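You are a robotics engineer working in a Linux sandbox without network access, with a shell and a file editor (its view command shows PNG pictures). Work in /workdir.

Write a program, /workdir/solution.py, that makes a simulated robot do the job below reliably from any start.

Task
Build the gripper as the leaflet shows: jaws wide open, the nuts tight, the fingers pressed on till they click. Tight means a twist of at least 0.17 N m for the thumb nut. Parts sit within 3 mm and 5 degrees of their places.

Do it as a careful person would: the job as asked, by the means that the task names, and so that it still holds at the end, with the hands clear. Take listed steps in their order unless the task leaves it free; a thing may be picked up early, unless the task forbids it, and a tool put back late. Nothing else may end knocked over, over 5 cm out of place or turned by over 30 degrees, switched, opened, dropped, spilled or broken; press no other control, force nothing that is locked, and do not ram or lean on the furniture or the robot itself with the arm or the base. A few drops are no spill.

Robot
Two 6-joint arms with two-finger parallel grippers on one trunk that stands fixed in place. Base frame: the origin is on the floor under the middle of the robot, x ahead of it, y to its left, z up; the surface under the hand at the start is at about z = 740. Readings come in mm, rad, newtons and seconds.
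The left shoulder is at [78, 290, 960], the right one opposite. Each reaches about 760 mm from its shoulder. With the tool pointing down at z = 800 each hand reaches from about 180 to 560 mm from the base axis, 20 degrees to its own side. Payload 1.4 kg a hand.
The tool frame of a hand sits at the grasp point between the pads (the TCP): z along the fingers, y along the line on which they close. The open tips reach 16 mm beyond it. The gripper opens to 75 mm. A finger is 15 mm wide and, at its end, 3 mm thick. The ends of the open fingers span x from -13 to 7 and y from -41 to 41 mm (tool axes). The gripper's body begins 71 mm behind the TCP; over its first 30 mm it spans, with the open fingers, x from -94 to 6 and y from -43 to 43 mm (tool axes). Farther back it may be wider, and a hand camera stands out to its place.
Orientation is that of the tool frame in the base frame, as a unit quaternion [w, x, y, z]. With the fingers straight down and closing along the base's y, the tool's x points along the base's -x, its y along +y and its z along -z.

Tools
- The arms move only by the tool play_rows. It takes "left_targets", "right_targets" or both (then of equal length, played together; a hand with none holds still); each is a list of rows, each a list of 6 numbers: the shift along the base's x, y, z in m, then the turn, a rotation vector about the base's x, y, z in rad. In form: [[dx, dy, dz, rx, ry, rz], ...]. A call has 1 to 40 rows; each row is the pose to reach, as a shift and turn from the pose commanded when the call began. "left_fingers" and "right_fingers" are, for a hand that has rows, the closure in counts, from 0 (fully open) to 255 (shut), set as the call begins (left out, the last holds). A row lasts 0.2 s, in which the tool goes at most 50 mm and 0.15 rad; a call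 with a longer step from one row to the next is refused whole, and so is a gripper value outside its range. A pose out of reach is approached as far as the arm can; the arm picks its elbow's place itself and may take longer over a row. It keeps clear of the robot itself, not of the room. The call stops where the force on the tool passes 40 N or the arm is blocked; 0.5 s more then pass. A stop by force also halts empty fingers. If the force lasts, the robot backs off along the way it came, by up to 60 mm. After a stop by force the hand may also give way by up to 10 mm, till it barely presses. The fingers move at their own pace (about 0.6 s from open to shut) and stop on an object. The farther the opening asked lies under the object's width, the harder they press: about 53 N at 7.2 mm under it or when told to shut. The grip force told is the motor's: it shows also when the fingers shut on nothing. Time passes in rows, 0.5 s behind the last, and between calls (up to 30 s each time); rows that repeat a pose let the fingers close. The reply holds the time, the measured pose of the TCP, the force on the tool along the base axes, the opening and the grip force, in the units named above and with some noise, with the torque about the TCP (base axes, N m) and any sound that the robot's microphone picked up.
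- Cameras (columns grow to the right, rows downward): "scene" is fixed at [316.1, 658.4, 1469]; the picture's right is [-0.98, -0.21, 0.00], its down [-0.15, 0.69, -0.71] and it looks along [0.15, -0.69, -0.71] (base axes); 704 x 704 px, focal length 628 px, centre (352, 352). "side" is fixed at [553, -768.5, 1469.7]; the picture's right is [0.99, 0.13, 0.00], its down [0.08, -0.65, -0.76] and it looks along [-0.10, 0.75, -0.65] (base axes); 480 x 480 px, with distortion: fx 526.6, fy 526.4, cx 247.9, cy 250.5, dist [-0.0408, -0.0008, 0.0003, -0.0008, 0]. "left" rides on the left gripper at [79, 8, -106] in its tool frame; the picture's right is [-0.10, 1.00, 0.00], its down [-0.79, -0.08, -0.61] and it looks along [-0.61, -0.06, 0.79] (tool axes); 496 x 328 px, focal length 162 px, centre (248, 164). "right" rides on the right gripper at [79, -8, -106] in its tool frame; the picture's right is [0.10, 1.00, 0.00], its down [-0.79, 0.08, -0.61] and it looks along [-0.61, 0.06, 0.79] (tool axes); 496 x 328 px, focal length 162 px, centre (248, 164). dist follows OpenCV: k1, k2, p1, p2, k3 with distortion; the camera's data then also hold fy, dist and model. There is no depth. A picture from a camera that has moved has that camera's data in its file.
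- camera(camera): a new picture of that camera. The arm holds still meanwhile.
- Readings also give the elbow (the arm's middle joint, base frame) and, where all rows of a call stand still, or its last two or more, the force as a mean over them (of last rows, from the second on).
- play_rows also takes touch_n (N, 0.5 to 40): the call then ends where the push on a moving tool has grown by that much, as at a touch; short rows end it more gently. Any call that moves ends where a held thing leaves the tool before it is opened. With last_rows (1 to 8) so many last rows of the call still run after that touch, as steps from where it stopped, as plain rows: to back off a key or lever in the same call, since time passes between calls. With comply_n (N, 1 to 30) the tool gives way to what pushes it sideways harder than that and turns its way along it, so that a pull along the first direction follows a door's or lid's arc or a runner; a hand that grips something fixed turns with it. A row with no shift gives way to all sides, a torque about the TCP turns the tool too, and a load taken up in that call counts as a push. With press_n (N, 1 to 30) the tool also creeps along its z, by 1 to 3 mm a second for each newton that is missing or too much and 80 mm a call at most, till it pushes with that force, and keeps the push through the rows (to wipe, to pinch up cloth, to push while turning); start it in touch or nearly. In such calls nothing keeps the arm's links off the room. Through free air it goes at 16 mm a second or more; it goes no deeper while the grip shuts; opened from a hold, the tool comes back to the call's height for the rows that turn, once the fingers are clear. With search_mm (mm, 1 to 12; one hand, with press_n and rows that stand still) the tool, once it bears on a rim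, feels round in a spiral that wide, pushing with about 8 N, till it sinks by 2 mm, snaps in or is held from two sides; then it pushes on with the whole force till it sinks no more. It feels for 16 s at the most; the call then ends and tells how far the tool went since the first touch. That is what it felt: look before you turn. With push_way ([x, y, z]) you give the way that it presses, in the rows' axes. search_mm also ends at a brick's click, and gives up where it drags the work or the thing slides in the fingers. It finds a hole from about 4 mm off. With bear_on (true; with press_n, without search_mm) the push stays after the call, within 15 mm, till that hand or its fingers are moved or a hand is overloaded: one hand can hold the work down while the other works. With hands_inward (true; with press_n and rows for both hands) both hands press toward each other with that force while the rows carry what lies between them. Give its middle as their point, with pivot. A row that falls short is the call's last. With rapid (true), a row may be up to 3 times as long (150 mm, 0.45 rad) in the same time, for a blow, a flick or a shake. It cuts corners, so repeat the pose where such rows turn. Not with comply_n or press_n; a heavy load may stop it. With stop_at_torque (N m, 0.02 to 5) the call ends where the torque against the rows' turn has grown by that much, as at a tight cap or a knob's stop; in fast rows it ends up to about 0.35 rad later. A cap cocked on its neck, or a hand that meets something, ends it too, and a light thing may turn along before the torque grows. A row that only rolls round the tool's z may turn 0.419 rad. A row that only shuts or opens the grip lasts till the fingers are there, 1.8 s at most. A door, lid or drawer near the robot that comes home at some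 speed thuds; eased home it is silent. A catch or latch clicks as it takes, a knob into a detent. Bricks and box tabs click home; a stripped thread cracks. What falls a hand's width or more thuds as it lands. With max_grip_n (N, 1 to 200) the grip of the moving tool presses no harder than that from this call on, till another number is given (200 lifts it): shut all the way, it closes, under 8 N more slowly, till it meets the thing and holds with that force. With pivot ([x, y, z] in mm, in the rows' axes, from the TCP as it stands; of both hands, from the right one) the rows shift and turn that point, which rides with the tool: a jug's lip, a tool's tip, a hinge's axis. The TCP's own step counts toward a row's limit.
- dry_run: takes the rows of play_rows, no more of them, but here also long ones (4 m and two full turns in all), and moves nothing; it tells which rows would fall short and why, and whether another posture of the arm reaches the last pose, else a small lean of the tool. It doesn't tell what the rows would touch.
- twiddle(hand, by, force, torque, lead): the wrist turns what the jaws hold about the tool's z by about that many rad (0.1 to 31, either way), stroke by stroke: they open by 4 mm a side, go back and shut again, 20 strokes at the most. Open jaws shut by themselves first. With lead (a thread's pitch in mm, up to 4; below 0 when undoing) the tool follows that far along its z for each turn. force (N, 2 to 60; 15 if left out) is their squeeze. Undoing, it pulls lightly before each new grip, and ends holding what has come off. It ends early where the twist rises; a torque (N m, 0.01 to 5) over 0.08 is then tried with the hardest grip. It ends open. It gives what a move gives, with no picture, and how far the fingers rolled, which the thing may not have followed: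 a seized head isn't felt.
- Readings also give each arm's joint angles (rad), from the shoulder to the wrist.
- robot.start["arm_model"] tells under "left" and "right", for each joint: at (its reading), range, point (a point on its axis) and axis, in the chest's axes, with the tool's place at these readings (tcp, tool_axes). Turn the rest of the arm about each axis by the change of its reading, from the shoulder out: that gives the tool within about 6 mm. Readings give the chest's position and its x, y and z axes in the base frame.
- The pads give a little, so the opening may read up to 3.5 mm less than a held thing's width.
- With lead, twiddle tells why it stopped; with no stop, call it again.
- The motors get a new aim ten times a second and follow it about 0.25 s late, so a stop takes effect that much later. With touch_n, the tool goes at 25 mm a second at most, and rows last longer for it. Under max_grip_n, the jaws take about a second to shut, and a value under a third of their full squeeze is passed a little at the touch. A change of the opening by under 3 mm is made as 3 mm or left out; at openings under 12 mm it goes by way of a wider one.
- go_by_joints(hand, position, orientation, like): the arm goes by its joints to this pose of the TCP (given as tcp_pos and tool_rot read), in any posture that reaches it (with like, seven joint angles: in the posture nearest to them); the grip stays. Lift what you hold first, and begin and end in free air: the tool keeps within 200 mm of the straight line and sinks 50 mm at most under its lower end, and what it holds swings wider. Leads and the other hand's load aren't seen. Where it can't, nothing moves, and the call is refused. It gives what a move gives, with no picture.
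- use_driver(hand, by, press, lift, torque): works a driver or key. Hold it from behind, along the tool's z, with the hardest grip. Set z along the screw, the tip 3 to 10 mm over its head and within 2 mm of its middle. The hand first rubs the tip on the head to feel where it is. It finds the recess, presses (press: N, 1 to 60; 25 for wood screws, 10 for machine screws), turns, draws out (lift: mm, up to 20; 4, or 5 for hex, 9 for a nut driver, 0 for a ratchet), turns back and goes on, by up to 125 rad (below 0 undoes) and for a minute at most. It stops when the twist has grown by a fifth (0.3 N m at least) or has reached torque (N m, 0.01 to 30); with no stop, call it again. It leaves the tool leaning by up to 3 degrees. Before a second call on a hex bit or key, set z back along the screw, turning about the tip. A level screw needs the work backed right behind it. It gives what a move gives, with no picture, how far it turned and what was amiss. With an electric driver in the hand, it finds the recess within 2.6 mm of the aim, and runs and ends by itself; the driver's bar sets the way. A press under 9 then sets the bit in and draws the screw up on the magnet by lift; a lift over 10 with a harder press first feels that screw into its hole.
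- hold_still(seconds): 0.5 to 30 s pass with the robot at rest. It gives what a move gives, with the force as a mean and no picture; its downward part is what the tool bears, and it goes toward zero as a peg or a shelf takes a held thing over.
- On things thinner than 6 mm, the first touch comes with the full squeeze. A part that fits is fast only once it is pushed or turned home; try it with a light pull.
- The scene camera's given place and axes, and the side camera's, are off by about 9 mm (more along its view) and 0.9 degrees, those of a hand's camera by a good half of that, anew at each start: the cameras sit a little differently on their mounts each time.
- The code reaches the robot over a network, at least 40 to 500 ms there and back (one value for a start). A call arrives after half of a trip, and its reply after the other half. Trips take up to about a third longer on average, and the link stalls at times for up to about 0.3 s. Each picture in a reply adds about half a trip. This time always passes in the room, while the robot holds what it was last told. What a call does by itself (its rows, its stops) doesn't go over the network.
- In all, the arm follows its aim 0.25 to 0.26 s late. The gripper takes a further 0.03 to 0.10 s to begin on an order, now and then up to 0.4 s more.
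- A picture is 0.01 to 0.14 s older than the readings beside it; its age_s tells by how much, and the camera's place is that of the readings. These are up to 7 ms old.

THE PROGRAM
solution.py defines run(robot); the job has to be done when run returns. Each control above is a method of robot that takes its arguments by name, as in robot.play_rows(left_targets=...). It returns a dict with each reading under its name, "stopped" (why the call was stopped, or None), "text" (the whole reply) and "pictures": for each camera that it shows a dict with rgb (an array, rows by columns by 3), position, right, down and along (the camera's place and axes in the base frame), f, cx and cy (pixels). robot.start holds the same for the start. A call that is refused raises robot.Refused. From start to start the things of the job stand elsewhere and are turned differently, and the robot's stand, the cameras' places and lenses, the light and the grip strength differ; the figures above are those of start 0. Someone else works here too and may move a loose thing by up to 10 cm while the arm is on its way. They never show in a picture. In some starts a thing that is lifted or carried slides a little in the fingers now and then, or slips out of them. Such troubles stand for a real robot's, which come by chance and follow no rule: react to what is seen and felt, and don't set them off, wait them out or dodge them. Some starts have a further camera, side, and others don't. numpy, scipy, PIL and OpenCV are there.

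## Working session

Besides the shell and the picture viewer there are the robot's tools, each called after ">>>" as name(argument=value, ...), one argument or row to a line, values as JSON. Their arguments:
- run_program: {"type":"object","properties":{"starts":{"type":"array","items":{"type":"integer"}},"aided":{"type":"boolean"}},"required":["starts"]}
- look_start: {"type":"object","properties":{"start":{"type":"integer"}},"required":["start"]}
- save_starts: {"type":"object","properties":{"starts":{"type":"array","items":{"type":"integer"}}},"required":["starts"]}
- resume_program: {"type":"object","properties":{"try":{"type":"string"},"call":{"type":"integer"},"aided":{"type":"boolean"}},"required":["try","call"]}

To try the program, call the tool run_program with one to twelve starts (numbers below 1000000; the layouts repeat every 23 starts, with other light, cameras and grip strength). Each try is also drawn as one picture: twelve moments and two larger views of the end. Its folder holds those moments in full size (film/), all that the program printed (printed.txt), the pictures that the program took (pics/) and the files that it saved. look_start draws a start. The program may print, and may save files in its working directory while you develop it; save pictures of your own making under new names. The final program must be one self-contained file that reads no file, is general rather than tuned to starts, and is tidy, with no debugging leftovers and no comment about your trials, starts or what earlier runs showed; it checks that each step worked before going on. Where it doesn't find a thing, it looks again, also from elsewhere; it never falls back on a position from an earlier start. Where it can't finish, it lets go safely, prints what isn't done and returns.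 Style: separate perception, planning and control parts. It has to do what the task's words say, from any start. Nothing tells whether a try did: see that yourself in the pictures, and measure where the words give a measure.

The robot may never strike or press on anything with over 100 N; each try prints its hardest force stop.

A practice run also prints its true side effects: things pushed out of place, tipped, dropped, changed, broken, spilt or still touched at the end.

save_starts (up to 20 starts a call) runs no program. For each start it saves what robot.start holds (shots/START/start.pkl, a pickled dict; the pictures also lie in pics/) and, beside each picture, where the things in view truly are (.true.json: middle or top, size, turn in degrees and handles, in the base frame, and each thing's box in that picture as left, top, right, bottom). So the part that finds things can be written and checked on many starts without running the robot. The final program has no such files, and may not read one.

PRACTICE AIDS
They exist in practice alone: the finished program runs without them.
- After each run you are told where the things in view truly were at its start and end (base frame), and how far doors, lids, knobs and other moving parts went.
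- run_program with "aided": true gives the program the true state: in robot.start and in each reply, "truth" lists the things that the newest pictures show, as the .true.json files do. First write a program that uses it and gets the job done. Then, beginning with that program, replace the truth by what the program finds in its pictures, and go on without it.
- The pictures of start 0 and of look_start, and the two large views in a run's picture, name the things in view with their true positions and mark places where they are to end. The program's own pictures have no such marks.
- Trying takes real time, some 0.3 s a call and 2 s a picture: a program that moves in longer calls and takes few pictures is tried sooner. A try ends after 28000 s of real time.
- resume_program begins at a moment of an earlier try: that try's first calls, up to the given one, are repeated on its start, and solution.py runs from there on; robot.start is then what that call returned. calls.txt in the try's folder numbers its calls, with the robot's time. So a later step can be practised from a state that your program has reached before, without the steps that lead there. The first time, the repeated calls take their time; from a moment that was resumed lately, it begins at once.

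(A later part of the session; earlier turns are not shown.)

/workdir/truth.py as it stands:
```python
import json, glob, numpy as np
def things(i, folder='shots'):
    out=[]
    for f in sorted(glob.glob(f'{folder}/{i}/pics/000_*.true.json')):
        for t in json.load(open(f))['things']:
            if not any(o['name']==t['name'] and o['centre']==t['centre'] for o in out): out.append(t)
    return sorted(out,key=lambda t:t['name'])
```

```bash
cd /workdir && ls && wc -l src/*.py exp/rig.py build.py fake.py && cat build.py
```

```text
build.py
dev.py
exp
fake.py
leaf.py
models0.py
pics
refit.py
runs
shots
solution.py
src
src_v1
start0
t1.py
t10.py
t11.py
t12.py
t13.py
t14.py
t15.py
t16.py
t17.py
t18.py
t19.py
t2.py
t20.py
t21.py
t22.py
t23.py
t24.py
t25.py
t26.py
t27.py
t28.py
t29.py
t3.py
t30.py
t31.py
t32.py
t33.py
t34.py
t4.py
t5.py
t6.py
t7.py
t8.py
t9.py
tools.py
truth.py
v
    96 src/10_geometry.py
   139 src/20_shape.py
   128 src/30_parts.py
    66 src/35_kinematics.py
   232 src/40_vision.py
   132 src/45_detect.py
   213 src/50_world.py
   293 src/55_plan.py
   156 src/60_arm.py
   232 src/70_skills.py
   124 src/75_fitting.py
    59 exp/rig.py
     4 build.py
    23 fake.py
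  1897 total
import sys,glob
src=''.join(open(f).read() for f in sorted(glob.glob('/workdir/src/[0-9]*.py')))
if sys.argv[1:]: src+=open('/workdir/exp/rig.py').read()+''.join(open(f).read() for f in sys.argv[1:])
compile(src,'solution.py','exec');open('/workdir/solution.py','w').write(src);print(len(src.splitlines()),'lines')
```

```bash
cd /workdir && cat src/0*.py src/1*.py src/2*.py src/30_parts.py
```

```text
import itertools
import math

import cv2
import numpy as np
from scipy.linalg import block_diag
from scipy.spatial.transform import Rotation

# ======================================================================================
# Geometry: poses are 4x4 matrices, lengths are in mm, angles in rad.
# ======================================================================================

TABLE_Z = 740.0
UP = np.array([0.0, 0.0, 1.0])
DEG = math.pi / 180
norm = np.linalg.norm


def rot_x(a):
    c, s = math.cos(a), math.sin(a)
    return np.array([[1, 0, 0], [0, c, -s], [0, s, c]])


def rot_y(a):
    c, s = math.cos(a), math.sin(a)
    return np.array([[c, 0, s], [0, 1, 0], [-s, 0, c]])


def rot_z(a):
    c, s = math.cos(a), math.sin(a)
    return np.array([[c, -s, 0], [s, c, 0], [0, 0, 1]])


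def rot_exp(vector):
    return cv2.Rodrigues(np.asarray(vector, float))[0]


def rot_log(matrix):
    return Rotation.from_matrix(matrix).as_rotvec()


def pose(position=(0, 0, 0), rotation=None):
    result = np.eye(4)
    result[:3, 3] = position
    if rotation is not None:
        result[:3, :3] = rotation
    return result


def inverse(frame):
    return pose(-frame[:3, :3].T @ frame[:3, 3], frame[:3, :3].T)


def apply(frame, points):
    return np.asarray(points, float) @ frame[:3, :3].T + frame[:3, 3]


def shifted(frame, offset):
    return pose(frame[:3, 3] + offset, frame[:3, :3])


def raised(frame, height):
    return shifted(frame, UP * height)


def twist(vector):
    """The pose made of a shift (first three numbers) and a rotation vector."""
    return pose(vector[:3], rot_exp(vector[3:]))


def untwist(frame):
    return np.r_[frame[:3, 3], rot_log(frame[:3, :3])]


def blend(start, end, share):
    turn = rot_log(end[:3, :3] @ start[:3, :3].T)
    return pose(start[:3, 3] + (end[:3, 3] - start[:3, 3]) * share, rot_exp(turn * share) @ start[:3, :3])


def heading(vector):
    return math.atan2(vector[1], vector[0])


def wrap(angle, period=2 * math.pi):
    return (angle + period / 2) % period - period / 2


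def gap(first, second):
    """Horizontal distance between two poses."""
    return norm(first[:2, 3] - second[:2, 3])


def ramp(value, low, high):
    return np.clip((value - low) / (high - low), 0, 1)


# ======================================================================================
# Shapes: unions of prisms and upright cylinders that can be ray-cast and outlined.
# ======================================================================================

MATERIALS = ("table", "steel", "plate", "gripper", "dark", "green", "yellow", "orange", "purple", "teal")
MATERIAL = {name: index for index, name in enumerate(MATERIALS)}
MAX_PLANES = 8


class Shape:
    def __init__(self, material, spacing=1.5):
        self.material, self.spacing = material, spacing
        self._prisms, self._cylinders, self._edges = [], [], []
        self.solids = []

    def _count(self, length, spacing):
        return max(1, int(length / spacing + 0.377))

    def _add_edge(self, start, end, material):
        length = norm(end - start)
        count = self._count(length, self.spacing)
        for share in (np.arange(count) + 0.5) / count:
            self._edges.append(np.r_[start + (end - start) * share, (end - start) / length, material])

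    def _add_circle(self, x, y, radius, z, material):
        count = self._count(2 * math.pi * radius, self.spacing)
        for angle in np.arange(count) * 2 * math.pi / count:
            c, s = math.cos(angle), math.sin(angle)
            self._edges.append(np.array([x + radius * c, y + radius * s, z, -s, c, 0, material]))

    def loft(self, bottom, top, material=None):
        """The convex solid between two polygons whose corners correspond."""
        material = MATERIAL[material or self.material]
        bottom, top = np.array(bottom, float), np.array(top, float)
        middle, planes = (bottom.mean(0) + top.mean(0)) / 2, []
        faces = [bottom[:3], top[:3]] + [(bottom[i - 1], bottom[i], top[i]) for i in range(len(top))]
        for a, b, c in faces:
            normal = np.cross(b - a, c - a)
            normal *= np.sign(normal @ (a - middle)) / norm(normal)
            planes.append(np.r_[normal, normal @ a])
        for i in range(len(top)):
            for start, end in ((top[i - 1], top[i]), (bottom[i - 1], bottom[i]), (bottom[i], top[i])):
                self._add_edge(start, end, material)
        self._prisms.append((planes + planes[:1] * (MAX_PLANES - len(planes)), material))
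        self.solids.append((np.r_[bottom, top], material))
        return self

    def prism(self, polygon, low, high, frame=np.eye(4), material=None):
        """A convex polygon, drawn out along the z axis of `frame`."""
        return self.loft(*(apply(frame, [(x, y, z) for x, y in polygon]) for z in (low, high)), material)

    def box(self, x0, x1, y0, y1, z0, z1, **options):
        return self.prism([(x0, y0), (x1, y0), (x1, y1), (x0, y1)], z0, z1, **options)

    def cylinder(self, x, y, radius, low, high, material=None):
        material = MATERIAL[material or self.material]
        self._cylinders.append((x, y, radius, low, high, material))
        for z in (low, high):
            self._add_circle(x, y, radius, z, material)
        corners = [(x + radius * math.cos(a), y + radius * math.sin(a), z) for a in np.arange(16) * math.pi / 8 for z in (low, high)]
        self.solids.append((np.array(corners), material))
        return self

    def hole(self, x, y, radius, z):
        """The rim of a bore; it is outlined but hides nothing."""
        self._add_circle(x, y, radius, z, -1)
        return self

    def finish(self):
        self.planes = np.array([p for p, _ in self._prisms]).reshape(-1, MAX_PLANES, 4)
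        self.cylinders = np.array(self._cylinders).reshape(-1, 6)
        self.materials = np.array([m for _, m in self._prisms] + [c[5] for c in self._cylinders])
        self.edges, self.corners = np.array(self._edges), np.concatenate([corners for corners, _ in self.solids])
        self.low, self.high = self.corners.min(0), self.corners.max(0)
        self.middle = (self.low + self.high) / 2
        self.radius = norm(self.corners - self.middle, axis=1).max() + 1
        return self

    def outline(self, eye):
        """Rows of point, direction and material along all edges, with the cylinders' contours as seen from `eye`."""
        rows = [self.edges]
        for x, y, radius, low, high, material in self.cylinders:
            towards = eye[:2] - (x, y)
            spread = math.acos(min(1, radius / max(norm(towards), 1e-6)))
            count = self._count(high - low, self.spacing)
            for angle in (heading(towards) + spread, heading(towards) - spread):
                line = np.tile([x + radius * math.cos(angle), y + radius * math.sin(angle), 0, 0, 0, 1, material], (count, 1))
                line[:, 2] = low + (high - low) * (np.arange(count) + 0.5) / count
                rows.append(line)
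        return np.concatenate(rows)

    def cast(self, eye, rays, shrink=0.0):
        """For rays from `eye`: the multiple of each ray at which it first hits, and the material and normal there."""
        depths, normals = [], []
        if len(self.planes):
            along = (rays @ self.planes[:, :, :3].reshape(-1, 3).T).reshape(len(rays), -1, MAX_PLANES)
            along[np.abs(along) < 1e-9] = 1e-9
            cross = (self.planes[:, :, 3] - shrink - self.planes[:, :, :3] @ eye) / along
            entries = np.where(along < 0, cross, -np.inf)
            enter, leave = entries.max(2), np.where(along > 0, cross, np.inf).min(2)
            depths.append(np.where((enter < leave) & (enter > 0), enter, np.inf))
            normals.append(self.planes[np.arange(len(self.planes)), entries.argmax(2), :3])
        if len(self.cylinders):
            offset, radius = eye[:2] - self.cylinders[:, :2], self.cylinders[:, 2] - shrink
            a = (rays[:, :2] ** 2).sum(1)[:, None] + 1e-12
            b = rays[:, :2] @ offset.T
            square = b * b - a * ((offset ** 2).sum(1) - radius ** 2)
            root = np.sqrt(np.maximum(square, 0))
            caps = (self.cylinders[:, 3:5] + (shrink, -shrink) - eye[2]) / (rays[:, 2, None, None] + 1e-12)
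            wall = (-b - root) / a
            enter, leave = np.maximum(wall, caps.min(2)), np.minimum((-b + root) / a, caps.max(2))
            depths.append(np.where((square > 0) & (enter < leave) & (enter > 0), enter, np.inf))
            normal = np.zeros(enter.shape + (3,))
            normal[..., :2] = (offset + wall[..., None] * rays[:, None, :2]) / radius[:, None]
            normal[enter > wall] = UP
            normals.append(normal)
        depths, normals = np.concatenate(depths, 1), np.concatenate(normals, 1)
        rows, first = np.arange(len(rays)), depths.argmin(1)
        return depths[rows, first], self.materials[first], normals[rows, first]


def cast_rays(bodies, eye, rays, shrink=0.0):
    """Ray-cast a list of (shape, pose): depth, material, normal and index of the body hit (-1 for none)."""
    depth, material = np.full(len(rays), np.inf), np.zeros(len(rays), int)
    normal, owner = np.zeros((len(rays), 3)), np.full(len(rays), -1)
    units = rays / norm(rays, axis=1)[:, None]
    for index, (shape, frame) in enumerate(bodies):
        centre = apply(frame, shape.middle) - eye
        near = np.flatnonzero(centre @ centre - np.maximum(units @ centre, 0) ** 2 < shape.radius ** 2)
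        if not len(near):
            continue
        hit, kind, facing = shape.cast(apply(inverse(frame), eye), rays[near] @ frame[:3, :3], shrink)
        closer = hit < depth[near]
        rows = near[closer]
        depth[rows], material[rows], owner[rows] = hit[closer], kind[closer], index
        normal[rows] = facing[closer] @ frame[:3, :3].T
    return depth, material, normal, owner


# ======================================================================================
# The kit and the hand. A part's frame lies in the middle of its underside as assembled.
# ======================================================================================

DECK = 12.0
STUDS = [(-27.0, -46.25), (27.0, -46.25), (27.0, 46.25), (-27.0, 46.25)]
HALF_TURN = pose(rotation=rot_z(math.pi))
TOOTH_PITCH = 2.5 * math.pi


def make_palm():
    shape = Shape("dark", 2.0).box(-88, 88, -62, 62, 0, DECK, material="plate")
    shape.cylinder(0, 0, 4, DECK, DECK + 13.5, "steel")
    for frame in (np.eye(4), HALF_TURN):
        shape.box(24, 80, -12, 12, DECK, DECK + 4, frame=frame)
        shape.box(65.8, 72, 16.25, 35.75, DECK, DECK + 7.1, frame=frame)
        shape.box(46, 54, 38.1, 60, DECK, DECK + 12, frame=frame)
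        shape.box(-54, -46, 38.1, 60, DECK, DECK + 12, frame=frame)
    for x, y in STUDS:
        shape.cylinder(x, y, 5, DECK, DECK + 12, "steel").cylinder(x, y, 3, DECK + 12, 39.7, "steel")
    return shape.finish()


def make_pinion():
    shape = Shape("yellow").cylinder(0, 0, 12, 0, 12).hole(0, 0, 4.1, 12)
    tooth = [(11.7, -2.1), (15, -1.9), (17.5, -0.6), (17.5, 0.6), (15, 1.9), (11.7, 2.1)]
    for i in range(12):
        shape.prism(tooth, 0, 12, pose(rotation=rot_z(i * 30 * DEG)))
    return shape.finish()


def make_rack():
    shape = Shape("orange", 2.0).box(-56, 56, -12, 6.5, 0, 12)
    shape.box(-55, -37, -4.8, 4.8, 12, 20).box(-51.8, -40.2, -4.8, 4.8, 20, 34.8)
    for x in -34.2 + TOOTH_PITCH * np.arange(12):
        shape.prism([(x - 3.3, 6.5), (x + 3.3, 6.5), (x + 0.8, 12), (x - 0.8, 12)], 0, 12)
    return shape.finish()


def make_finger():
    shape = Shape("teal").box(-10, 10, -21, -4.1, 0, 19).box(-5.8, 5.8, 4, 20, 38.2, 61)
    upright = pose(rotation=np.array([[0, 0, 1], [1, 0, 0], [0, 1, 0]]))
    return shape.prism([(-4.1, 0), (21, 0), (21, 38.2), (2.9, 38.2), (-4.1, 19)], -10, 10, upright).finish()


def make_jaw(side):
    """One finger of the robot's hand; its gripping face is the plane y = 0."""
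    shape = Shape("gripper", 2.5)
    levels = [(15.6, -3.5, 2.7), (4, -14.8, 5), (-8.8, -23, 6.85), (-49.4, -50.7, 23.65), (-62.4, -60, 23.8)]
    rings = [[(6, 0, z), (6, side * thick, z), (back, side * thick, z), (back, 0, z)] for z, back, thick in levels]
    for lower, upper in zip(rings, rings[1:]):
        shape.loft(lower, upper)
    return shape.finish()


PALM = make_palm()
PALM_SURROUND = Shape("steel", 50).box(-96, 96, -70, 70, 0, 30).finish()
STAND = Shape("steel", 3).box(-42, -34, -46, 46, 0, 9).box(34, 42, -46, 46, 0, 9).box(-34, 34, -5, 5, 0, 4).finish()
SHAPES = {
    "palm": PALM,
    "wheel": Shape("green", 1.2).cylinder(0, 0, 10, 0.6, 11.3).hole(0, 0, 5.2, 11.3).finish(),
    "pinion": make_pinion(),
    "rack": make_rack(),
    "keeper": Shape("purple", 2.0).box(-54, 54, -15.5, 15.5, 0, 6).hole(27, 0, 3.1, 6).hole(-27, 0, 3.1, 6).finish(),
    "nut": Shape("yellow", 1.2).cylinder(0, 0, 12, 4.5, 13.9).cylinder(0, 0, 6.8, 0, 4.5).hole(0, 0, 3.1, 13.9).finish(),
    "finger": make_finger(),
    "pad": Shape("dark").box(-10, 10, -12, 12, 0, 27.5).finish(),
}
STAND_HEIGHT, STAND_OFFSET = 9.0, 30.5


def rest(kind, rotation, lift=0.0):
    """The pose of a part that lies on the table with its middle over the origin."""
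    corners = SHAPES[kind].corners @ rotation.T
    middle = rotation @ SHAPES[kind].middle
    return pose((-middle[0], -middle[1], TABLE_Z + lift - min(0, corners[:, 2].min())), rotation)


UPRIGHT, ON_FRONT, ON_BACK = np.eye(3), rot_x(-math.pi / 2), rot_x(math.pi / 2)
ON_LEFT, ON_RIGHT, UPSIDE_DOWN = rot_y(-math.pi / 2), rot_y(math.pi / 2), rot_x(math.pi)
FULL, HALF = 2 * math.pi, math.pi

# The ways in which each part can lie, upright first, each with the turn about the vertical after which it looks the same (0: round).
RESTS = {
    "palm": [(rest("palm", UPRIGHT), HALF)],
    "wheel": [(rest("wheel", UPRIGHT), 0), (rest("wheel", ON_BACK), HALF)],
    "pinion": [(rest("pinion", UPRIGHT), 30 * DEG)],
    "rack": [(rest("rack", way), FULL) for way in (UPRIGHT, ON_BACK, ON_FRONT)],
    "keeper": [(rest("keeper", UPRIGHT), HALF), (rest("keeper", UPRIGHT, STAND_HEIGHT), HALF)],
    "nut": [(rest("nut", UPRIGHT), 0), (rest("nut", UPSIDE_DOWN), 0), (rest("nut", ON_BACK), FULL)],
    "finger": [(rest("finger", way), FULL) for way in (UPRIGHT, ON_LEFT, ON_RIGHT, ON_FRONT)],
    "pad": [(rest("pad", way), HALF) for way in (UPRIGHT, ON_LEFT, ON_BACK)],
}
# The rests in which the kit is laid out, where that is not upright on the table.
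USUAL_RESTS = {"keeper": (1,), "finger": (1, 2)}

# The leaflet's steps in their order, and the places of the parts: in the palm's frame, or in that of the part that bears them.
COUNTS = {"wheel": 4, "pinion": 1, "rack": 2, "keeper": 2, "nut": 4, "finger": 2, "pad": 2}
RACK_STOP = 9.8
RACK_PLACE = pose((RACK_STOP - 1.3, 24.5, DECK), HALF_TURN[:3, :3])
PLACES = {
    "wheel": [pose((x, y, DECK)) for x, y in STUDS],
    "pinion": [pose((0, 0, DECK), rot_z(2 * DEG))],
    "rack": [RACK_PLACE, HALF_TURN @ RACK_PLACE],
    "keeper": [pose((0, y, 24.7)) for _, y in STUDS[::2]],
    "nut": [pose((x, y, 30.7)) for x, y in STUDS],
}
BEARERS = {"finger": ("rack", pose((-46, 12.5, 20))), "pad": ("finger", pose((0, 12, 38.2)))}


def turns(count):
    return [pose(rotation=rot_z(2 * math.pi * i / count)) for i in range(count)]


# The turns in a part's own frame after which it is the same part.
SYMMETRIES = {kind: turns(count) for kind, count in dict(palm=2, wheel=24, pinion=12, rack=1, keeper=2, nut=24, finger=1, pad=2).items()}

JAWS = {side: make_jaw(side) for side in (1, -1)}
SLIDES = {side: Shape("gripper", 2.5).box(-30, 6, *sorted((23.8 * side, -34.8 * side)), -69.7, -63.1).finish() for side in (1, -1)}
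HAND_BODY = Shape("steel").box(-94, -2, -60, 60, -125, -72).finish()


def hand_bodies(side, opening, tool=np.eye(4)):
    """The parts of a hand that its own camera sees; `side` is 1 for the left hand and -1 for the right."""
    jaws = [(JAWS[s], tool @ pose((0, s * opening / 2, 0))) for s in (1, -1)]
    return jaws + [(SLIDES[side], tool @ pose((0, side * opening / 2, 0))), (HAND_BODY, tool)]

cat: 'src/0*.py': No such file or directory
```

```bash
cd /workdir && cat src/35_kinematics.py src/40_vision.py src/45_detect.py
```

```text
# ======================================================================================
# Kinematics of one arm. `side` is 1 for the left arm and -1 for the right one.
# ======================================================================================

SIDES = {"left": 1, "right": -1}
UPPER_ARM, FOREARM, ELBOW_OFFSET, WRIST = 264.0, 245.0, 60.0, 74.0
TOOL_OFFSET = np.array([44.0, 0.0, 166.3])
JOINT_LOW = np.array([-2.5, -1.53, 0.035, -1.535, -1.53, -2.059])
JOINT_HIGH = np.array([2.5, 2.05, 3.05, 1.535, 1.53, 2.059])
TOOL_DOWN = np.diag([-1.0, 1.0, -1.0])


def shoulder(side):
    return np.array([60.0, 300.0 * side, 960.0])


def forward(side, joints):
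    """The tool's pose at six joint angles."""
    swing, lift, elbow, pitch, yaw, roll = joints
    wrist = ((20, 0, 0) + rot_y(lift) @ (0, 0, UPPER_ARM) + rot_y(lift + elbow) @ (-ELBOW_OFFSET, 0, FOREARM)
             + rot_y(lift + elbow + pitch) @ (0, 0, WRIST))
    axes = rot_z(swing) @ rot_y(lift + elbow + pitch) @ rot_x(-yaw) @ rot_z(roll)
    return pose(shoulder(side) + rot_z(swing) @ wrist + axes @ TOOL_OFFSET, axes)


def backward(side, tools):
    """The joint angles for a tool pose or an array of them; not a number where the arm is too short."""
    axes = tools[..., :3, :3]
    wrist = tools[..., :3, 3] - axes @ TOOL_OFFSET - shoulder(side)
    swing = np.arctan2(wrist[..., 1], wrist[..., 0])
    c, s = np.cos(swing)[..., None], np.sin(swing)[..., None]
    ahead, across = c * axes[..., 0, :] + s * axes[..., 1, :], c * axes[..., 1, :] - s * axes[..., 0, :]
    yaw, roll = np.arcsin(np.clip(across[..., 2], -1, 1)), np.arctan2(across[..., 0], across[..., 1])
    slope = np.arctan2(ahead[..., 2], axes[..., 2, 2]) % (2 * math.pi)
    out = np.hypot(wrist[..., 0], wrist[..., 1]) - 20 - WRIST * np.sin(slope)
    up = wrist[..., 2] - WRIST * np.cos(slope)
    forearm = math.hypot(FOREARM, ELBOW_OFFSET)
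    cosine = (out ** 2 + up ** 2 - UPPER_ARM ** 2 - forearm ** 2) / (2 * UPPER_ARM * forearm)
    bend = np.arccos(np.where(np.abs(cosine) <= 1, cosine, np.nan))
    lift = np.arctan2(out, up) - np.arctan2(forearm * np.sin(bend), UPPER_ARM + forearm * np.cos(bend))
    elbow = bend + math.atan2(ELBOW_OFFSET, FOREARM)
    return np.stack([swing, lift, elbow, slope - lift - elbow, yaw, roll], -1)


def leeway(joints):
    """How far the joints are from their nearest limit, the stretched elbow included; negative if out of reach."""
    room = np.minimum(joints - np.maximum(JOINT_LOW, (-9, -9, 0.3, -9, -9, -9)), JOINT_HIGH - joints).min(-1)
    return np.nan_to_num(room, nan=-1.0)


def displacement(start, end):
    """The shift and the turn, both in base axes, that lead from one pose to another."""
    return np.r_[end[:3, 3] - start[:3, 3], rot_log(end[:3, :3] @ start[:3, :3].T)]


def jacobian(side, joints):
    tool = forward(side, joints)
    return np.array([displacement(tool, forward(side, joints + step)) for step in 1e-4 * np.eye(6)]).T / 1e-4


def tool_at(side, position, tilt=0.0, roll=0.0, lean=0.0):
    """A tool pose that points down, tilted away from the shoulder, leant sideways and rolled about its own axis."""
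    away = heading(np.asarray(position) - shoulder(side))
    return pose(position, rot_z(away) @ rot_x(lean) @ rot_y(-tilt) @ TOOL_DOWN @ rot_z(roll))


# ======================================================================================
# Perception, part 1: pictures, and fitting a shape's edges to them.
# ======================================================================================

# For each coloured material: its hue, the hue's tolerance and the least saturation that tells it from table and plate.
HUES = {"green": (115, 28, 0.16), "yellow": (43, 13, 0.22), "orange": (16, 14, 0.22), "purple": (278, 28, 0.1), "teal": (172, 22, 0.2)}
# Blur makes things look smaller than they are, by about so many pixels all round.
EDGE_BIAS, EDGE_DOUBT = -0.33, 0.15
TABLE_TINT = np.array([0.93, 1.0, 1.04], np.float32)


def camera_pose(data):
    axes = np.array([data["right"], data["down"], data["along"]], float).T
    return pose(data["position"], Rotation.from_matrix(axes).as_matrix())


class Picture:
    """One image with the pose of its camera and a mask of the pixels that the robot's own hand leaves free."""

    def __init__(self, data, camera):
        self.rgb = data["rgb"].astype(np.float32)
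        self.f, self.centre = data["f"], np.array([data["cx"], data["cy"]]) - 0.5
        self.camera = camera
        self.free = np.ones(self.rgb.shape[:2], np.uint8)
        self.hand, self._maps = [], {}
        coarse = self.rgb[::4, ::4].reshape(-1, 3) + 1
        bluish = coarse[(coarse[:, 2] > 1.01 * coarse[:, 0]) & (coarse[:, 0] > 0.7 * coarse[:, 2])
                        & (coarse[:, 1] > coarse[:, 0]) & (coarse[:, 1] > 40)]
        table = np.median(bluish, axis=0) if len(bluish) > 200 else np.median(coarse) * TABLE_TINT
        self.balance = (TABLE_TINT / table).astype(np.float32)

    def project(self, points):
        local = apply(inverse(self.camera), points)
        return self.centre + self.f * local[..., :2] / np.maximum(local[..., 2:], 1e-3)

    def rays(self, pixels):
        flat = (np.asarray(pixels, float) - self.centre) / self.f
        return np.concatenate([flat, np.ones(flat.shape[:-1] + (1,))], -1) @ self.camera[:3, :3].T

    def on_plane(self, pixels, z):
        rays, eye = self.rays(pixels), self.camera[:3, 3]
        return eye + rays * ((z - eye[2]) / np.minimum(rays[..., 2:], -1e-3))

    def usable(self, pixels, border=3):
        height, width = self.free.shape
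        u, v = np.clip(pixels[..., 0], -1, width), np.clip(pixels[..., 1], -1, height)
        inside = (u >= border) & (u < width - 1 - border) & (v >= border) & (v < height - 1 - border)
        return inside & (self.free[np.rint(v * inside).astype(int), np.rint(u * inside).astype(int)] > 0)

    def likeness(self, material):
        """How much each pixel looks like the material, from 0 to 1."""
        if material not in self._maps:
            if "hsv" not in self._maps:
                self._maps["hsv"] = cv2.cvtColor(cv2.GaussianBlur(self.rgb, (0, 0), 0.5) * self.balance, cv2.COLOR_RGB2HSV)
            hue, saturation, value = cv2.split(self._maps["hsv"])
            if material in HUES:
                middle, width, pale = HUES[material]
                away = np.abs((hue - middle + 180) % 360 - 180)
                found = ramp(away, 1.3 * width, 0.7 * width) * ramp(saturation, pale, 1.9 * pale) * ramp(saturation * value, 0.04, 0.1)
            elif material == "table":
                found = ramp(value, 1.5, 1.3) * ramp(value, 0.3, 0.45) * ramp(saturation, 0.32, 0.22)
            else:
                found = ramp(value, 0.62, 0.36) * ramp(saturation * value, 0.16, 0.09)
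            self._maps[material] = found.astype(np.float32)
        return self._maps[material]


def lookup(image, pixels):
    """Bilinear samples of an image at an array of pixels (rows x columns x 2)."""
    return cv2.remap(image, pixels.astype(np.float32), None, cv2.INTER_LINEAR, borderMode=cv2.BORDER_REPLICATE)


class Outline:
    """The visible edge samples of some bodies in a picture. Normals point away from the body's own material."""

    def __init__(self, picture, bodies, others=(), creases=False):
        eye, rows, index = picture.camera[:3, 3], [], []
        for number, (shape, frame) in enumerate(bodies):
            local = shape.outline(apply(inverse(frame), eye))
            rows.append(np.c_[apply(frame, local[:, :3]), local[:, 3:6] @ frame[:3, :3].T, local[:, 6]])
            index.append(np.c_[np.full(len(local), number), np.arange(len(local))])
        rows, index = np.concatenate(rows), np.concatenate(index)
        scene = list(bodies) + list(others) + picture.hand
        keep = picture.usable(picture.project(rows[:, :3])) & (rows[:, 6] != MATERIAL["steel"])
        rows, index = rows[keep], index[keep]
        keep = cast_rays(scene, eye, rows[:, :3] - eye, 0.15)[0] > 1
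        rows, index = rows[keep], index[keep]
        pixels = picture.project(rows[:, :3])
        tangents = picture.project(rows[:, :3] + 0.1 * rows[:, 3:6]) - pixels
        stretch = norm(tangents, axis=1) + 1e-9
        normals = np.c_[tangents[:, 1], -tangents[:, 0]] / stretch[:, None]
        sides = np.concatenate([pixels - 0.9 * normals, pixels + 0.9 * normals])
        _, material, facing, _ = cast_rays(scene, eye, picture.rays(sides))
        material, facing = material.reshape(2, -1), facing.reshape(2, -1, 3)
        own, rim = rows[:, 6].astype(int), rows[:, 6] < 0
        own[rim] = material[0, rim]
        inside = material == own
        normals[inside[1] & ~inside[0]] *= -1
        beyond = np.where(inside[0], material[1], material[0])
        contour = (inside[0] != inside[1]) & ~((own == MATERIAL["dark"]) & (beyond == MATERIAL["gripper"]))
        crease = inside.all(0) & (rim | ((facing[0] * facing[1]).sum(1) < 0.6)) & (own > MATERIAL["dark"])
        plate = own == MATERIAL["plate"]
        crease |= plate & ~rim & (contour | ((facing[0] * facing[1]).sum(1) < 0.6))
        contour &= ~plate
        keep = contour | (crease & creases)
        self.points, self.pixels, self.normals = rows[keep, :3], pixels[keep], normals[keep]
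        self.material, self.contour, self.index = own[keep], contour[keep], index[keep]
        self.weight = np.minimum(1, 10 * stretch[keep])

    def __len__(self):
        return len(self.points)

    def _likeness(self, picture, pixels):
        result = np.zeros(pixels.shape[:2], np.float32)
        for material in np.unique(self.material):
            rows = self.material == material
            result[rows] = lookup(picture.likeness(MATERIALS[material]), pixels[rows])
        return result

    def best_shifts(self, picture, motion, reach, count):
        """The shifts, at most `reach` pixels, after which the material lies just inside the outline and not outside it.

        `motion` tells how each sample moves with a shift (samples x 2 x 2)."""
        stride = 1.0 if reach < 6 else 1.5
        steps = np.arange(-int(reach / stride), int(reach / stride) + 1) * stride
        shifts = np.stack(np.meshgrid(steps, steps), -1).reshape(-1, 2)
        moved, normals = self.pixels[:, None] + (motion @ shifts.T).transpose(0, 2, 1), self.normals[:, None]
        contrast = self._likeness(picture, moved - 1.5 * normals) - self._likeness(picture, moved + 2 * normals)
        weight = self.weight * self.contour
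        score = weight @ contrast / (weight.sum() + 1e-6) - 0.04 * (shifts ** 2).sum(1) / reach ** 2
        around = cv2.dilate(np.float32(score).reshape(len(steps), -1), np.ones((3, 3))).ravel()
        peaks = np.flatnonzero((np.float32(score) >= around) & (score >= score.max() - 0.3 * abs(score.max())))
        return shifts[peaks[np.argsort(-score[peaks])[:count]]]

    def candidates(self, picture, reach):
        """Up to three edges along each sample's normal: their offsets in pixels and their credibility."""
        offsets = np.arange(-reach - 2, reach + 2.01, 0.5)
        line = self.pixels[:, None] + offsets[None, :, None] * self.normals[:, None]
        along = np.c_[-self.normals[:, 1], self.normals[:, 0]][:, None] * 0.7
        profile = (lookup(picture.rgb, line - along) + lookup(picture.rgb, line) + lookup(picture.rgb, line + along)) / 3
        profile = (profile[:, :-2] + 2 * profile[:, 1:-1] + profile[:, 2:]) / 4
        slope = norm(profile[:, 2:] - profile[:, :-2], axis=2)
        left, middle, right = slope[:, 1:-3], slope[:, 2:-2], slope[:, 3:-1]
        like, chroma = self._likeness(picture, line), np.ptp(profile * picture.balance, axis=2) + 0.01
        inner, outer = like[:, 1:-7], like[:, 7:-1]
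        farther = self._likeness(picture, line[:, 7:-1] + 1.5 * self.normals[:, None])
        bare = np.minimum(outer, np.maximum(farther, chroma[:, 6:] / chroma[:, :-6]))
        plain = (self.material <= MATERIAL["dark"])[:, None]
        level = profile.sum(2) + 15
        darker = ramp(level[:, 6:] / level[:, :-6], 1.15, 1.7) * (0.3 + 0.7 * inner)
        fitting = np.where(plain, darker, ramp(inner - bare, 0.1, 0.6))
        fitting = np.where(self.contour[:, None], fitting, 0.5 * np.maximum(inner, outer))
        # Glare and shade can hide the colours, so from close by any edge counts a little.
        floor = 0.35 if reach <= 3 else 0.1
        score = (floor + (1 - floor) * fitting) * ramp(middle, 5, 16) * ((middle >= left) & (middle > right))
        place = offsets[4:-4] + 0.25 * (left - right) / np.minimum(left - 2 * middle + right, -1e-6)
        order = np.argsort(-score, axis=1)[:, :3]
        return np.take_along_axis(place, order, 1), np.take_along_axis(score, order, 1)


def look_at(picture, shape, frame, others):
    """The share of a body that the picture can show, and how much that share looks like the body's material."""
    corners = apply(frame, shape.corners)
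    if apply(inverse(picture.camera), corners)[:, 2].min() < 20:
        return 0.0, 0.0
    eye, pixels = picture.camera[:3, 3], picture.project(corners)
    grid = np.stack(np.meshgrid(*np.linspace(pixels.min(0), pixels.max(0), 24).T), -1).reshape(-1, 2)
    grid = grid[cast_rays([(shape, frame)], eye, picture.rays(grid), 1.0)[3] == 0]
    seen = picture.usable(grid) & (cast_rays([(shape, frame)] + list(others) + picture.hand, eye, picture.rays(grid))[3] == 0)
    if not seen.any():
        return 0.0, 0.0
    return seen.mean(), lookup(picture.likeness(shape.material), grid[seen][None]).mean()


class Fit:
    """Result of `fit_pose`: the pose, its covariance in the pose's own axes, and the share of edges that agree."""

    def __init__(self, frame, covariance, agreement=0.0, samples=0):
        self.pose, self.covariance, self.agreement, self.samples = frame, covariance, agreement, samples

    def good(self, agreement=0.6, samples=12):
        return self.agreement >= agreement and self.samples >= samples


def spread(shift, turn):
    """Covariance of a pose from standard deviations in mm and degrees."""
    return np.diag(np.r_[np.ones(3) * shift, np.ones(3) * np.asarray(turn) * DEG] ** 2)


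def pixel_jacobian(picture, frame, points):
    """How the pixels of points that ride on `frame` move with a twist in the frame's axes (points x 2 x 6)."""
    to_camera = inverse(picture.camera) @ frame
    local = apply(inverse(frame), points)
    seen = apply(to_camera, local)
    shift = picture.f / seen[:, 2, None, None] * (to_camera[:2, :3] - (seen[:, :2] / seen[:, 2:])[:, :, None] * to_camera[2, :3])
    return np.concatenate([shift, np.cross(local[:, None], shift)], 2)


def refine_pose(picture, bodies, frame, start, prior, others, reaches):
    for reach in reaches:
        outline = Outline(picture, [(shape, frame @ offset) for shape, offset in bodies], others, creases=reach <= 2)
        if len(outline) < 6:
            return Fit(start, np.linalg.inv(prior)[:6, :6])
        places, scores = outline.candidates(picture, reach)
        jacobian = np.c_[np.einsum("nij,ni->nj", pixel_jacobian(picture, frame, outline.points), outline.normals), outline.contour]
        drift, step, rows = np.r_[untwist(inverse(start) @ frame), -EDGE_BIAS], np.zeros(7), np.arange(len(outline))
        trust = 4.0 / (1 + len(outline) / 350)
        for width in np.r_[np.geomspace(0.7 * reach, 0.45, 7), 0.45]:
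            misses = places - (jacobian @ step)[:, None]
            votes = scores / (1 + (misses / width) ** 2) ** 2
            best = votes.argmax(1)
            weight = votes[rows, best] * outline.weight * trust
            information = prior + jacobian.T @ (jacobian * weight[:, None])
            step = np.linalg.solve(information, jacobian.T @ (weight * places[rows, best]) - prior @ drift)
        frame = frame @ twist(step[:6])
    agrees = ((np.abs(misses) < 0.8) & (scores > 0.25)).any(1)[outline.contour]
    return Fit(frame, np.linalg.inv(information)[:6, :6], agrees.mean() if len(agrees) else 0.0, len(agrees))


def fit_pose(picture, bodies, frame, covariance, others=(), search=0.0, reaches=(4, 2), tries=1):
    """Move `frame`, on which the (shape, pose) `bodies` ride, until their edges lie on the picture's.

    With `search`, the fit starts from the `tries` best places within so many pixels."""
    prior, seeds = np.linalg.inv(block_diag(covariance, EDGE_DOUBT ** 2)), [frame]
    if search:
        outline = Outline(picture, [(shape, frame @ offset) for shape, offset in bodies], others)
        if len(outline) >= 6:
            jacobian = pixel_jacobian(picture, frame, outline.points)[..., :3]
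            mean = jacobian.mean(0)
            gain = covariance[:3, :3] @ mean.T @ np.linalg.inv(mean @ covariance[:3, :3] @ mean.T + 0.25 * np.eye(2))
            seeds = [frame @ pose(gain @ shift) for shift in outline.best_shifts(picture, jacobian @ gain, search, tries)]
    return max((refine_pose(picture, bodies, seed, frame, prior, others, reaches) for seed in seeds), key=lambda fit: fit.agreement)
# ======================================================================================
# Perception, part 2: finding things in a picture without knowing where they are.
# ======================================================================================

WORK_AREA = ((150, 900), (-720, 720))
COARSEST = 2.4  # mm per pixel


def paint(picture, bodies, corner=(0, 0), size=None):
    """An image of the bodies' materials (0 elsewhere), drawn from the lowest solid to the highest."""
    image = np.zeros(picture.free.shape if size is None else size[::-1], np.uint8)
    solids = [(apply(frame, corners), material) for shape, frame in bodies for corners, material in shape.solids
              if apply(inverse(picture.camera) @ frame, corners)[:, 2].max() > 0]
    for corners, material in sorted(solids, key=lambda solid: solid[0][:, 2].max()):
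        pixels = np.clip(picture.project(corners) - corner, -2000, 2000)
        cv2.fillConvexPoly(image, cv2.convexHull(np.rint(16 * pixels).astype(np.int32)), int(material), cv2.LINE_8, 4)
    return image


def grown(mask, pixels):
    return cv2.dilate(mask, cv2.getStructuringElement(cv2.MORPH_ELLIPSE, (2 * pixels + 1,) * 2))


def crop(image, corner, size):
    return cv2.warpAffine(image, np.float32([[1, 0, -corner[0]], [0, 1, -corner[1]]]), tuple(int(n) for n in size), flags=cv2.INTER_NEAREST)


def slide(picture, open_area, bodies, frame, reach):
    """Slide the bodies over the table, by at most `reach` pixels, to where their colours are. Gives score and pose."""
    placed = [(shape, frame @ offset) for shape, offset in bodies]
    pixels = np.concatenate([picture.project(apply(at, shape.corners)) for shape, at in placed])
    corner = np.floor(pixels.min(0)).astype(int)
    size = np.ceil(pixels.max(0)).astype(int) - corner + 1
    if size.max() > 600:
        return -np.inf, frame
    labels = paint(picture, placed, corner, tuple(size))
    window, score = (corner - reach, size + 2 * reach), 0
    for material in np.unique(labels[labels > MATERIAL["steel"]]):
        if material == MATERIAL["plate"]:
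            votes = -0.5 * crop(picture.likeness("dark"), *window)
        else:
            votes = 2 * crop(picture.likeness(MATERIALS[material]), *window) - 1
        score = score + cv2.matchTemplate(votes * crop(open_area, *window), np.float32(labels == material), cv2.TM_CCORR)
    _, best, _, place = cv2.minMaxLoc(score)
    middle = apply(placed[0][1], placed[0][0].middle)
    moved = picture.on_plane(picture.project(middle) + place - reach, middle[2])
    return best, shifted(frame, moved - middle)


def blobs(picture, material, open_area, smallest, largest):
    """Patches of a material on the table, with an area between two bounds in square mm: (place, pixels, radius)."""
    mask = np.uint8(picture.likeness(material) * open_area > 0.5)
    count, labels, stats, centres = cv2.connectedComponentsWithStats(mask)
    found = []
    for index in 1 + np.flatnonzero(stats[1:, cv2.CC_STAT_AREA] >= 12):
        place = picture.on_plane(centres[index], TABLE_Z + 10)
        depth = apply(inverse(picture.camera), place)[2]
        area = stats[index, cv2.CC_STAT_AREA] * (depth / picture.f) ** 2
        if smallest < area < largest and depth < COARSEST * picture.f and all(low < value < high for value, (low, high) in zip(place, WORK_AREA)):
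            found.append((place, stats[index, cv2.CC_STAT_AREA], int(stats[index, 2:4].max() / 2)))
    return sorted(found, key=lambda blob: -blob[1])


def on_table(frame, shift, height, tilt, turn):
    """Covariance, in the frame's own axes, of a thing that lies on the table."""
    axes = np.kron(np.eye(2), frame[:3, :3].T)
    return axes @ spread((shift, shift, height), (tilt, tilt, turn)) @ axes.T


def stands_on_table(picture, bodies):
    """Whether the table, and not the leaflet with its drawings of the same parts, is seen around the bodies."""
    mask = np.uint8(paint(picture, bodies) > 0)
    ring = (grown(mask, 5) > grown(mask, 2)) & (picture.free > 0)
    return ring.any() and np.mean(picture.likeness("table")[ring]) > 0.45


def find_parts(picture, known, kinds):
    """The loose parts that the picture shows besides the `known` bodies: a list of (kind, fit)."""
    found = []
    open_area = np.float32(grown(paint(picture, known + picture.hand), 2) == 0)
    for material in dict.fromkeys(SHAPES[kind].material for kind in kinds):
        tried = []
        while True:
            patches = [blob for blob in blobs(picture, material, open_area, 130, 2600 if material == "dark" else 9000)
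                       if all(norm(blob[0] - place) > 4 for place in tried)]
            if not patches:
                break
            place, pixels, radius = patches[0]
            tried.append(place)
            guesses = []
            for kind in (kind for kind in kinds if SHAPES[kind].material == material):
                for index, (lying, period) in enumerate(RESTS[kind]):
                    turns = np.arange(0, period - 0.01, (15 if period > 1 else 7.5) * DEG) if period else [0]
                    slid = [slide(picture, open_area, [(SHAPES[kind], np.eye(4))], pose((*place[:2], 0), rot_z(turn)) @ lying, radius)
                            for turn in turns]
                    guesses += [(score, kind, index, frame) for score, frame in sorted(slid, key=lambda g: -g[0])[:2]]
            guesses.sort(key=lambda guess: -guess[0])
            fits = []
            for score, kind, index, frame in guesses[:6]:
                if score > max(0.2 * pixels, 0.6 * guesses[0][0]):
                    turn = 8 if RESTS[kind][index][1] else 0.01
                    fit = fit_pose(picture, [(SHAPES[kind], np.eye(4))], frame, on_table(frame, 6, 2.5, 0.7, turn), known, reaches=(4, 3, 2))
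                    usual = index in USUAL_RESTS.get(kind, (0,))
                    fits.append((fit.agreement + 0.3 * score / guesses[0][0] + 0.15 * usual, kind, fit))
            if fits:
                _, kind, fit = max(fits, key=lambda entry: entry[0])
                body = [(SHAPES[kind], fit.pose)]
                if fit.good(0.75 if material == "dark" else 0.55) and look_at(picture, *body[0], ())[0] > 0.7 and stands_on_table(picture, body):
                    found.append((kind, fit))
                    open_area *= grown(paint(picture, body), 2) == 0
    return found


def find_palm(picture, assembly, others=(), near=None):
    """Search for the palm with the parts that are on it, near a pose or anywhere."""
    open_area = np.float32(grown(paint(picture, picture.hand), 2) == 0)
    if near is None:
        places = [place for place, _, _ in blobs(picture, "dark", open_area, 500, 3500)]
        seeds = [pose((*place[:2], TABLE_Z), rot_z(turn * DEG)) @ pose((-52, 0, 0)) for place in places for turn in range(0, 360, 12)]
        reach, doubt = 15, (3, 1)
    else:
        seeds = [raised(near, height) @ pose(rotation=rot_z(turn * DEG)) for turn in range(-42, 43, 6) for height in (-10, 10)]
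        reach, doubt = 130, (12, 3.5)
    guesses = []
    for seed in seeds:
        pixels = int(min(100, reach * picture.f / norm(seed[:3, 3] - picture.camera[:3, 3])))
        guesses.append(slide(picture, open_area, assembly, seed, pixels))
    guesses.sort(key=lambda guess: -guess[0])
    fits = [fit_pose(picture, assembly, frame, on_table(frame, 10, *doubt, 6), others, search=8, reaches=(8, 6, 4, 3, 2)) for _, frame in guesses[:6]]
    return max(fits, key=lambda fit: fit.agreement * (fit.samples > 60), default=Fit(np.eye(4), None))
```

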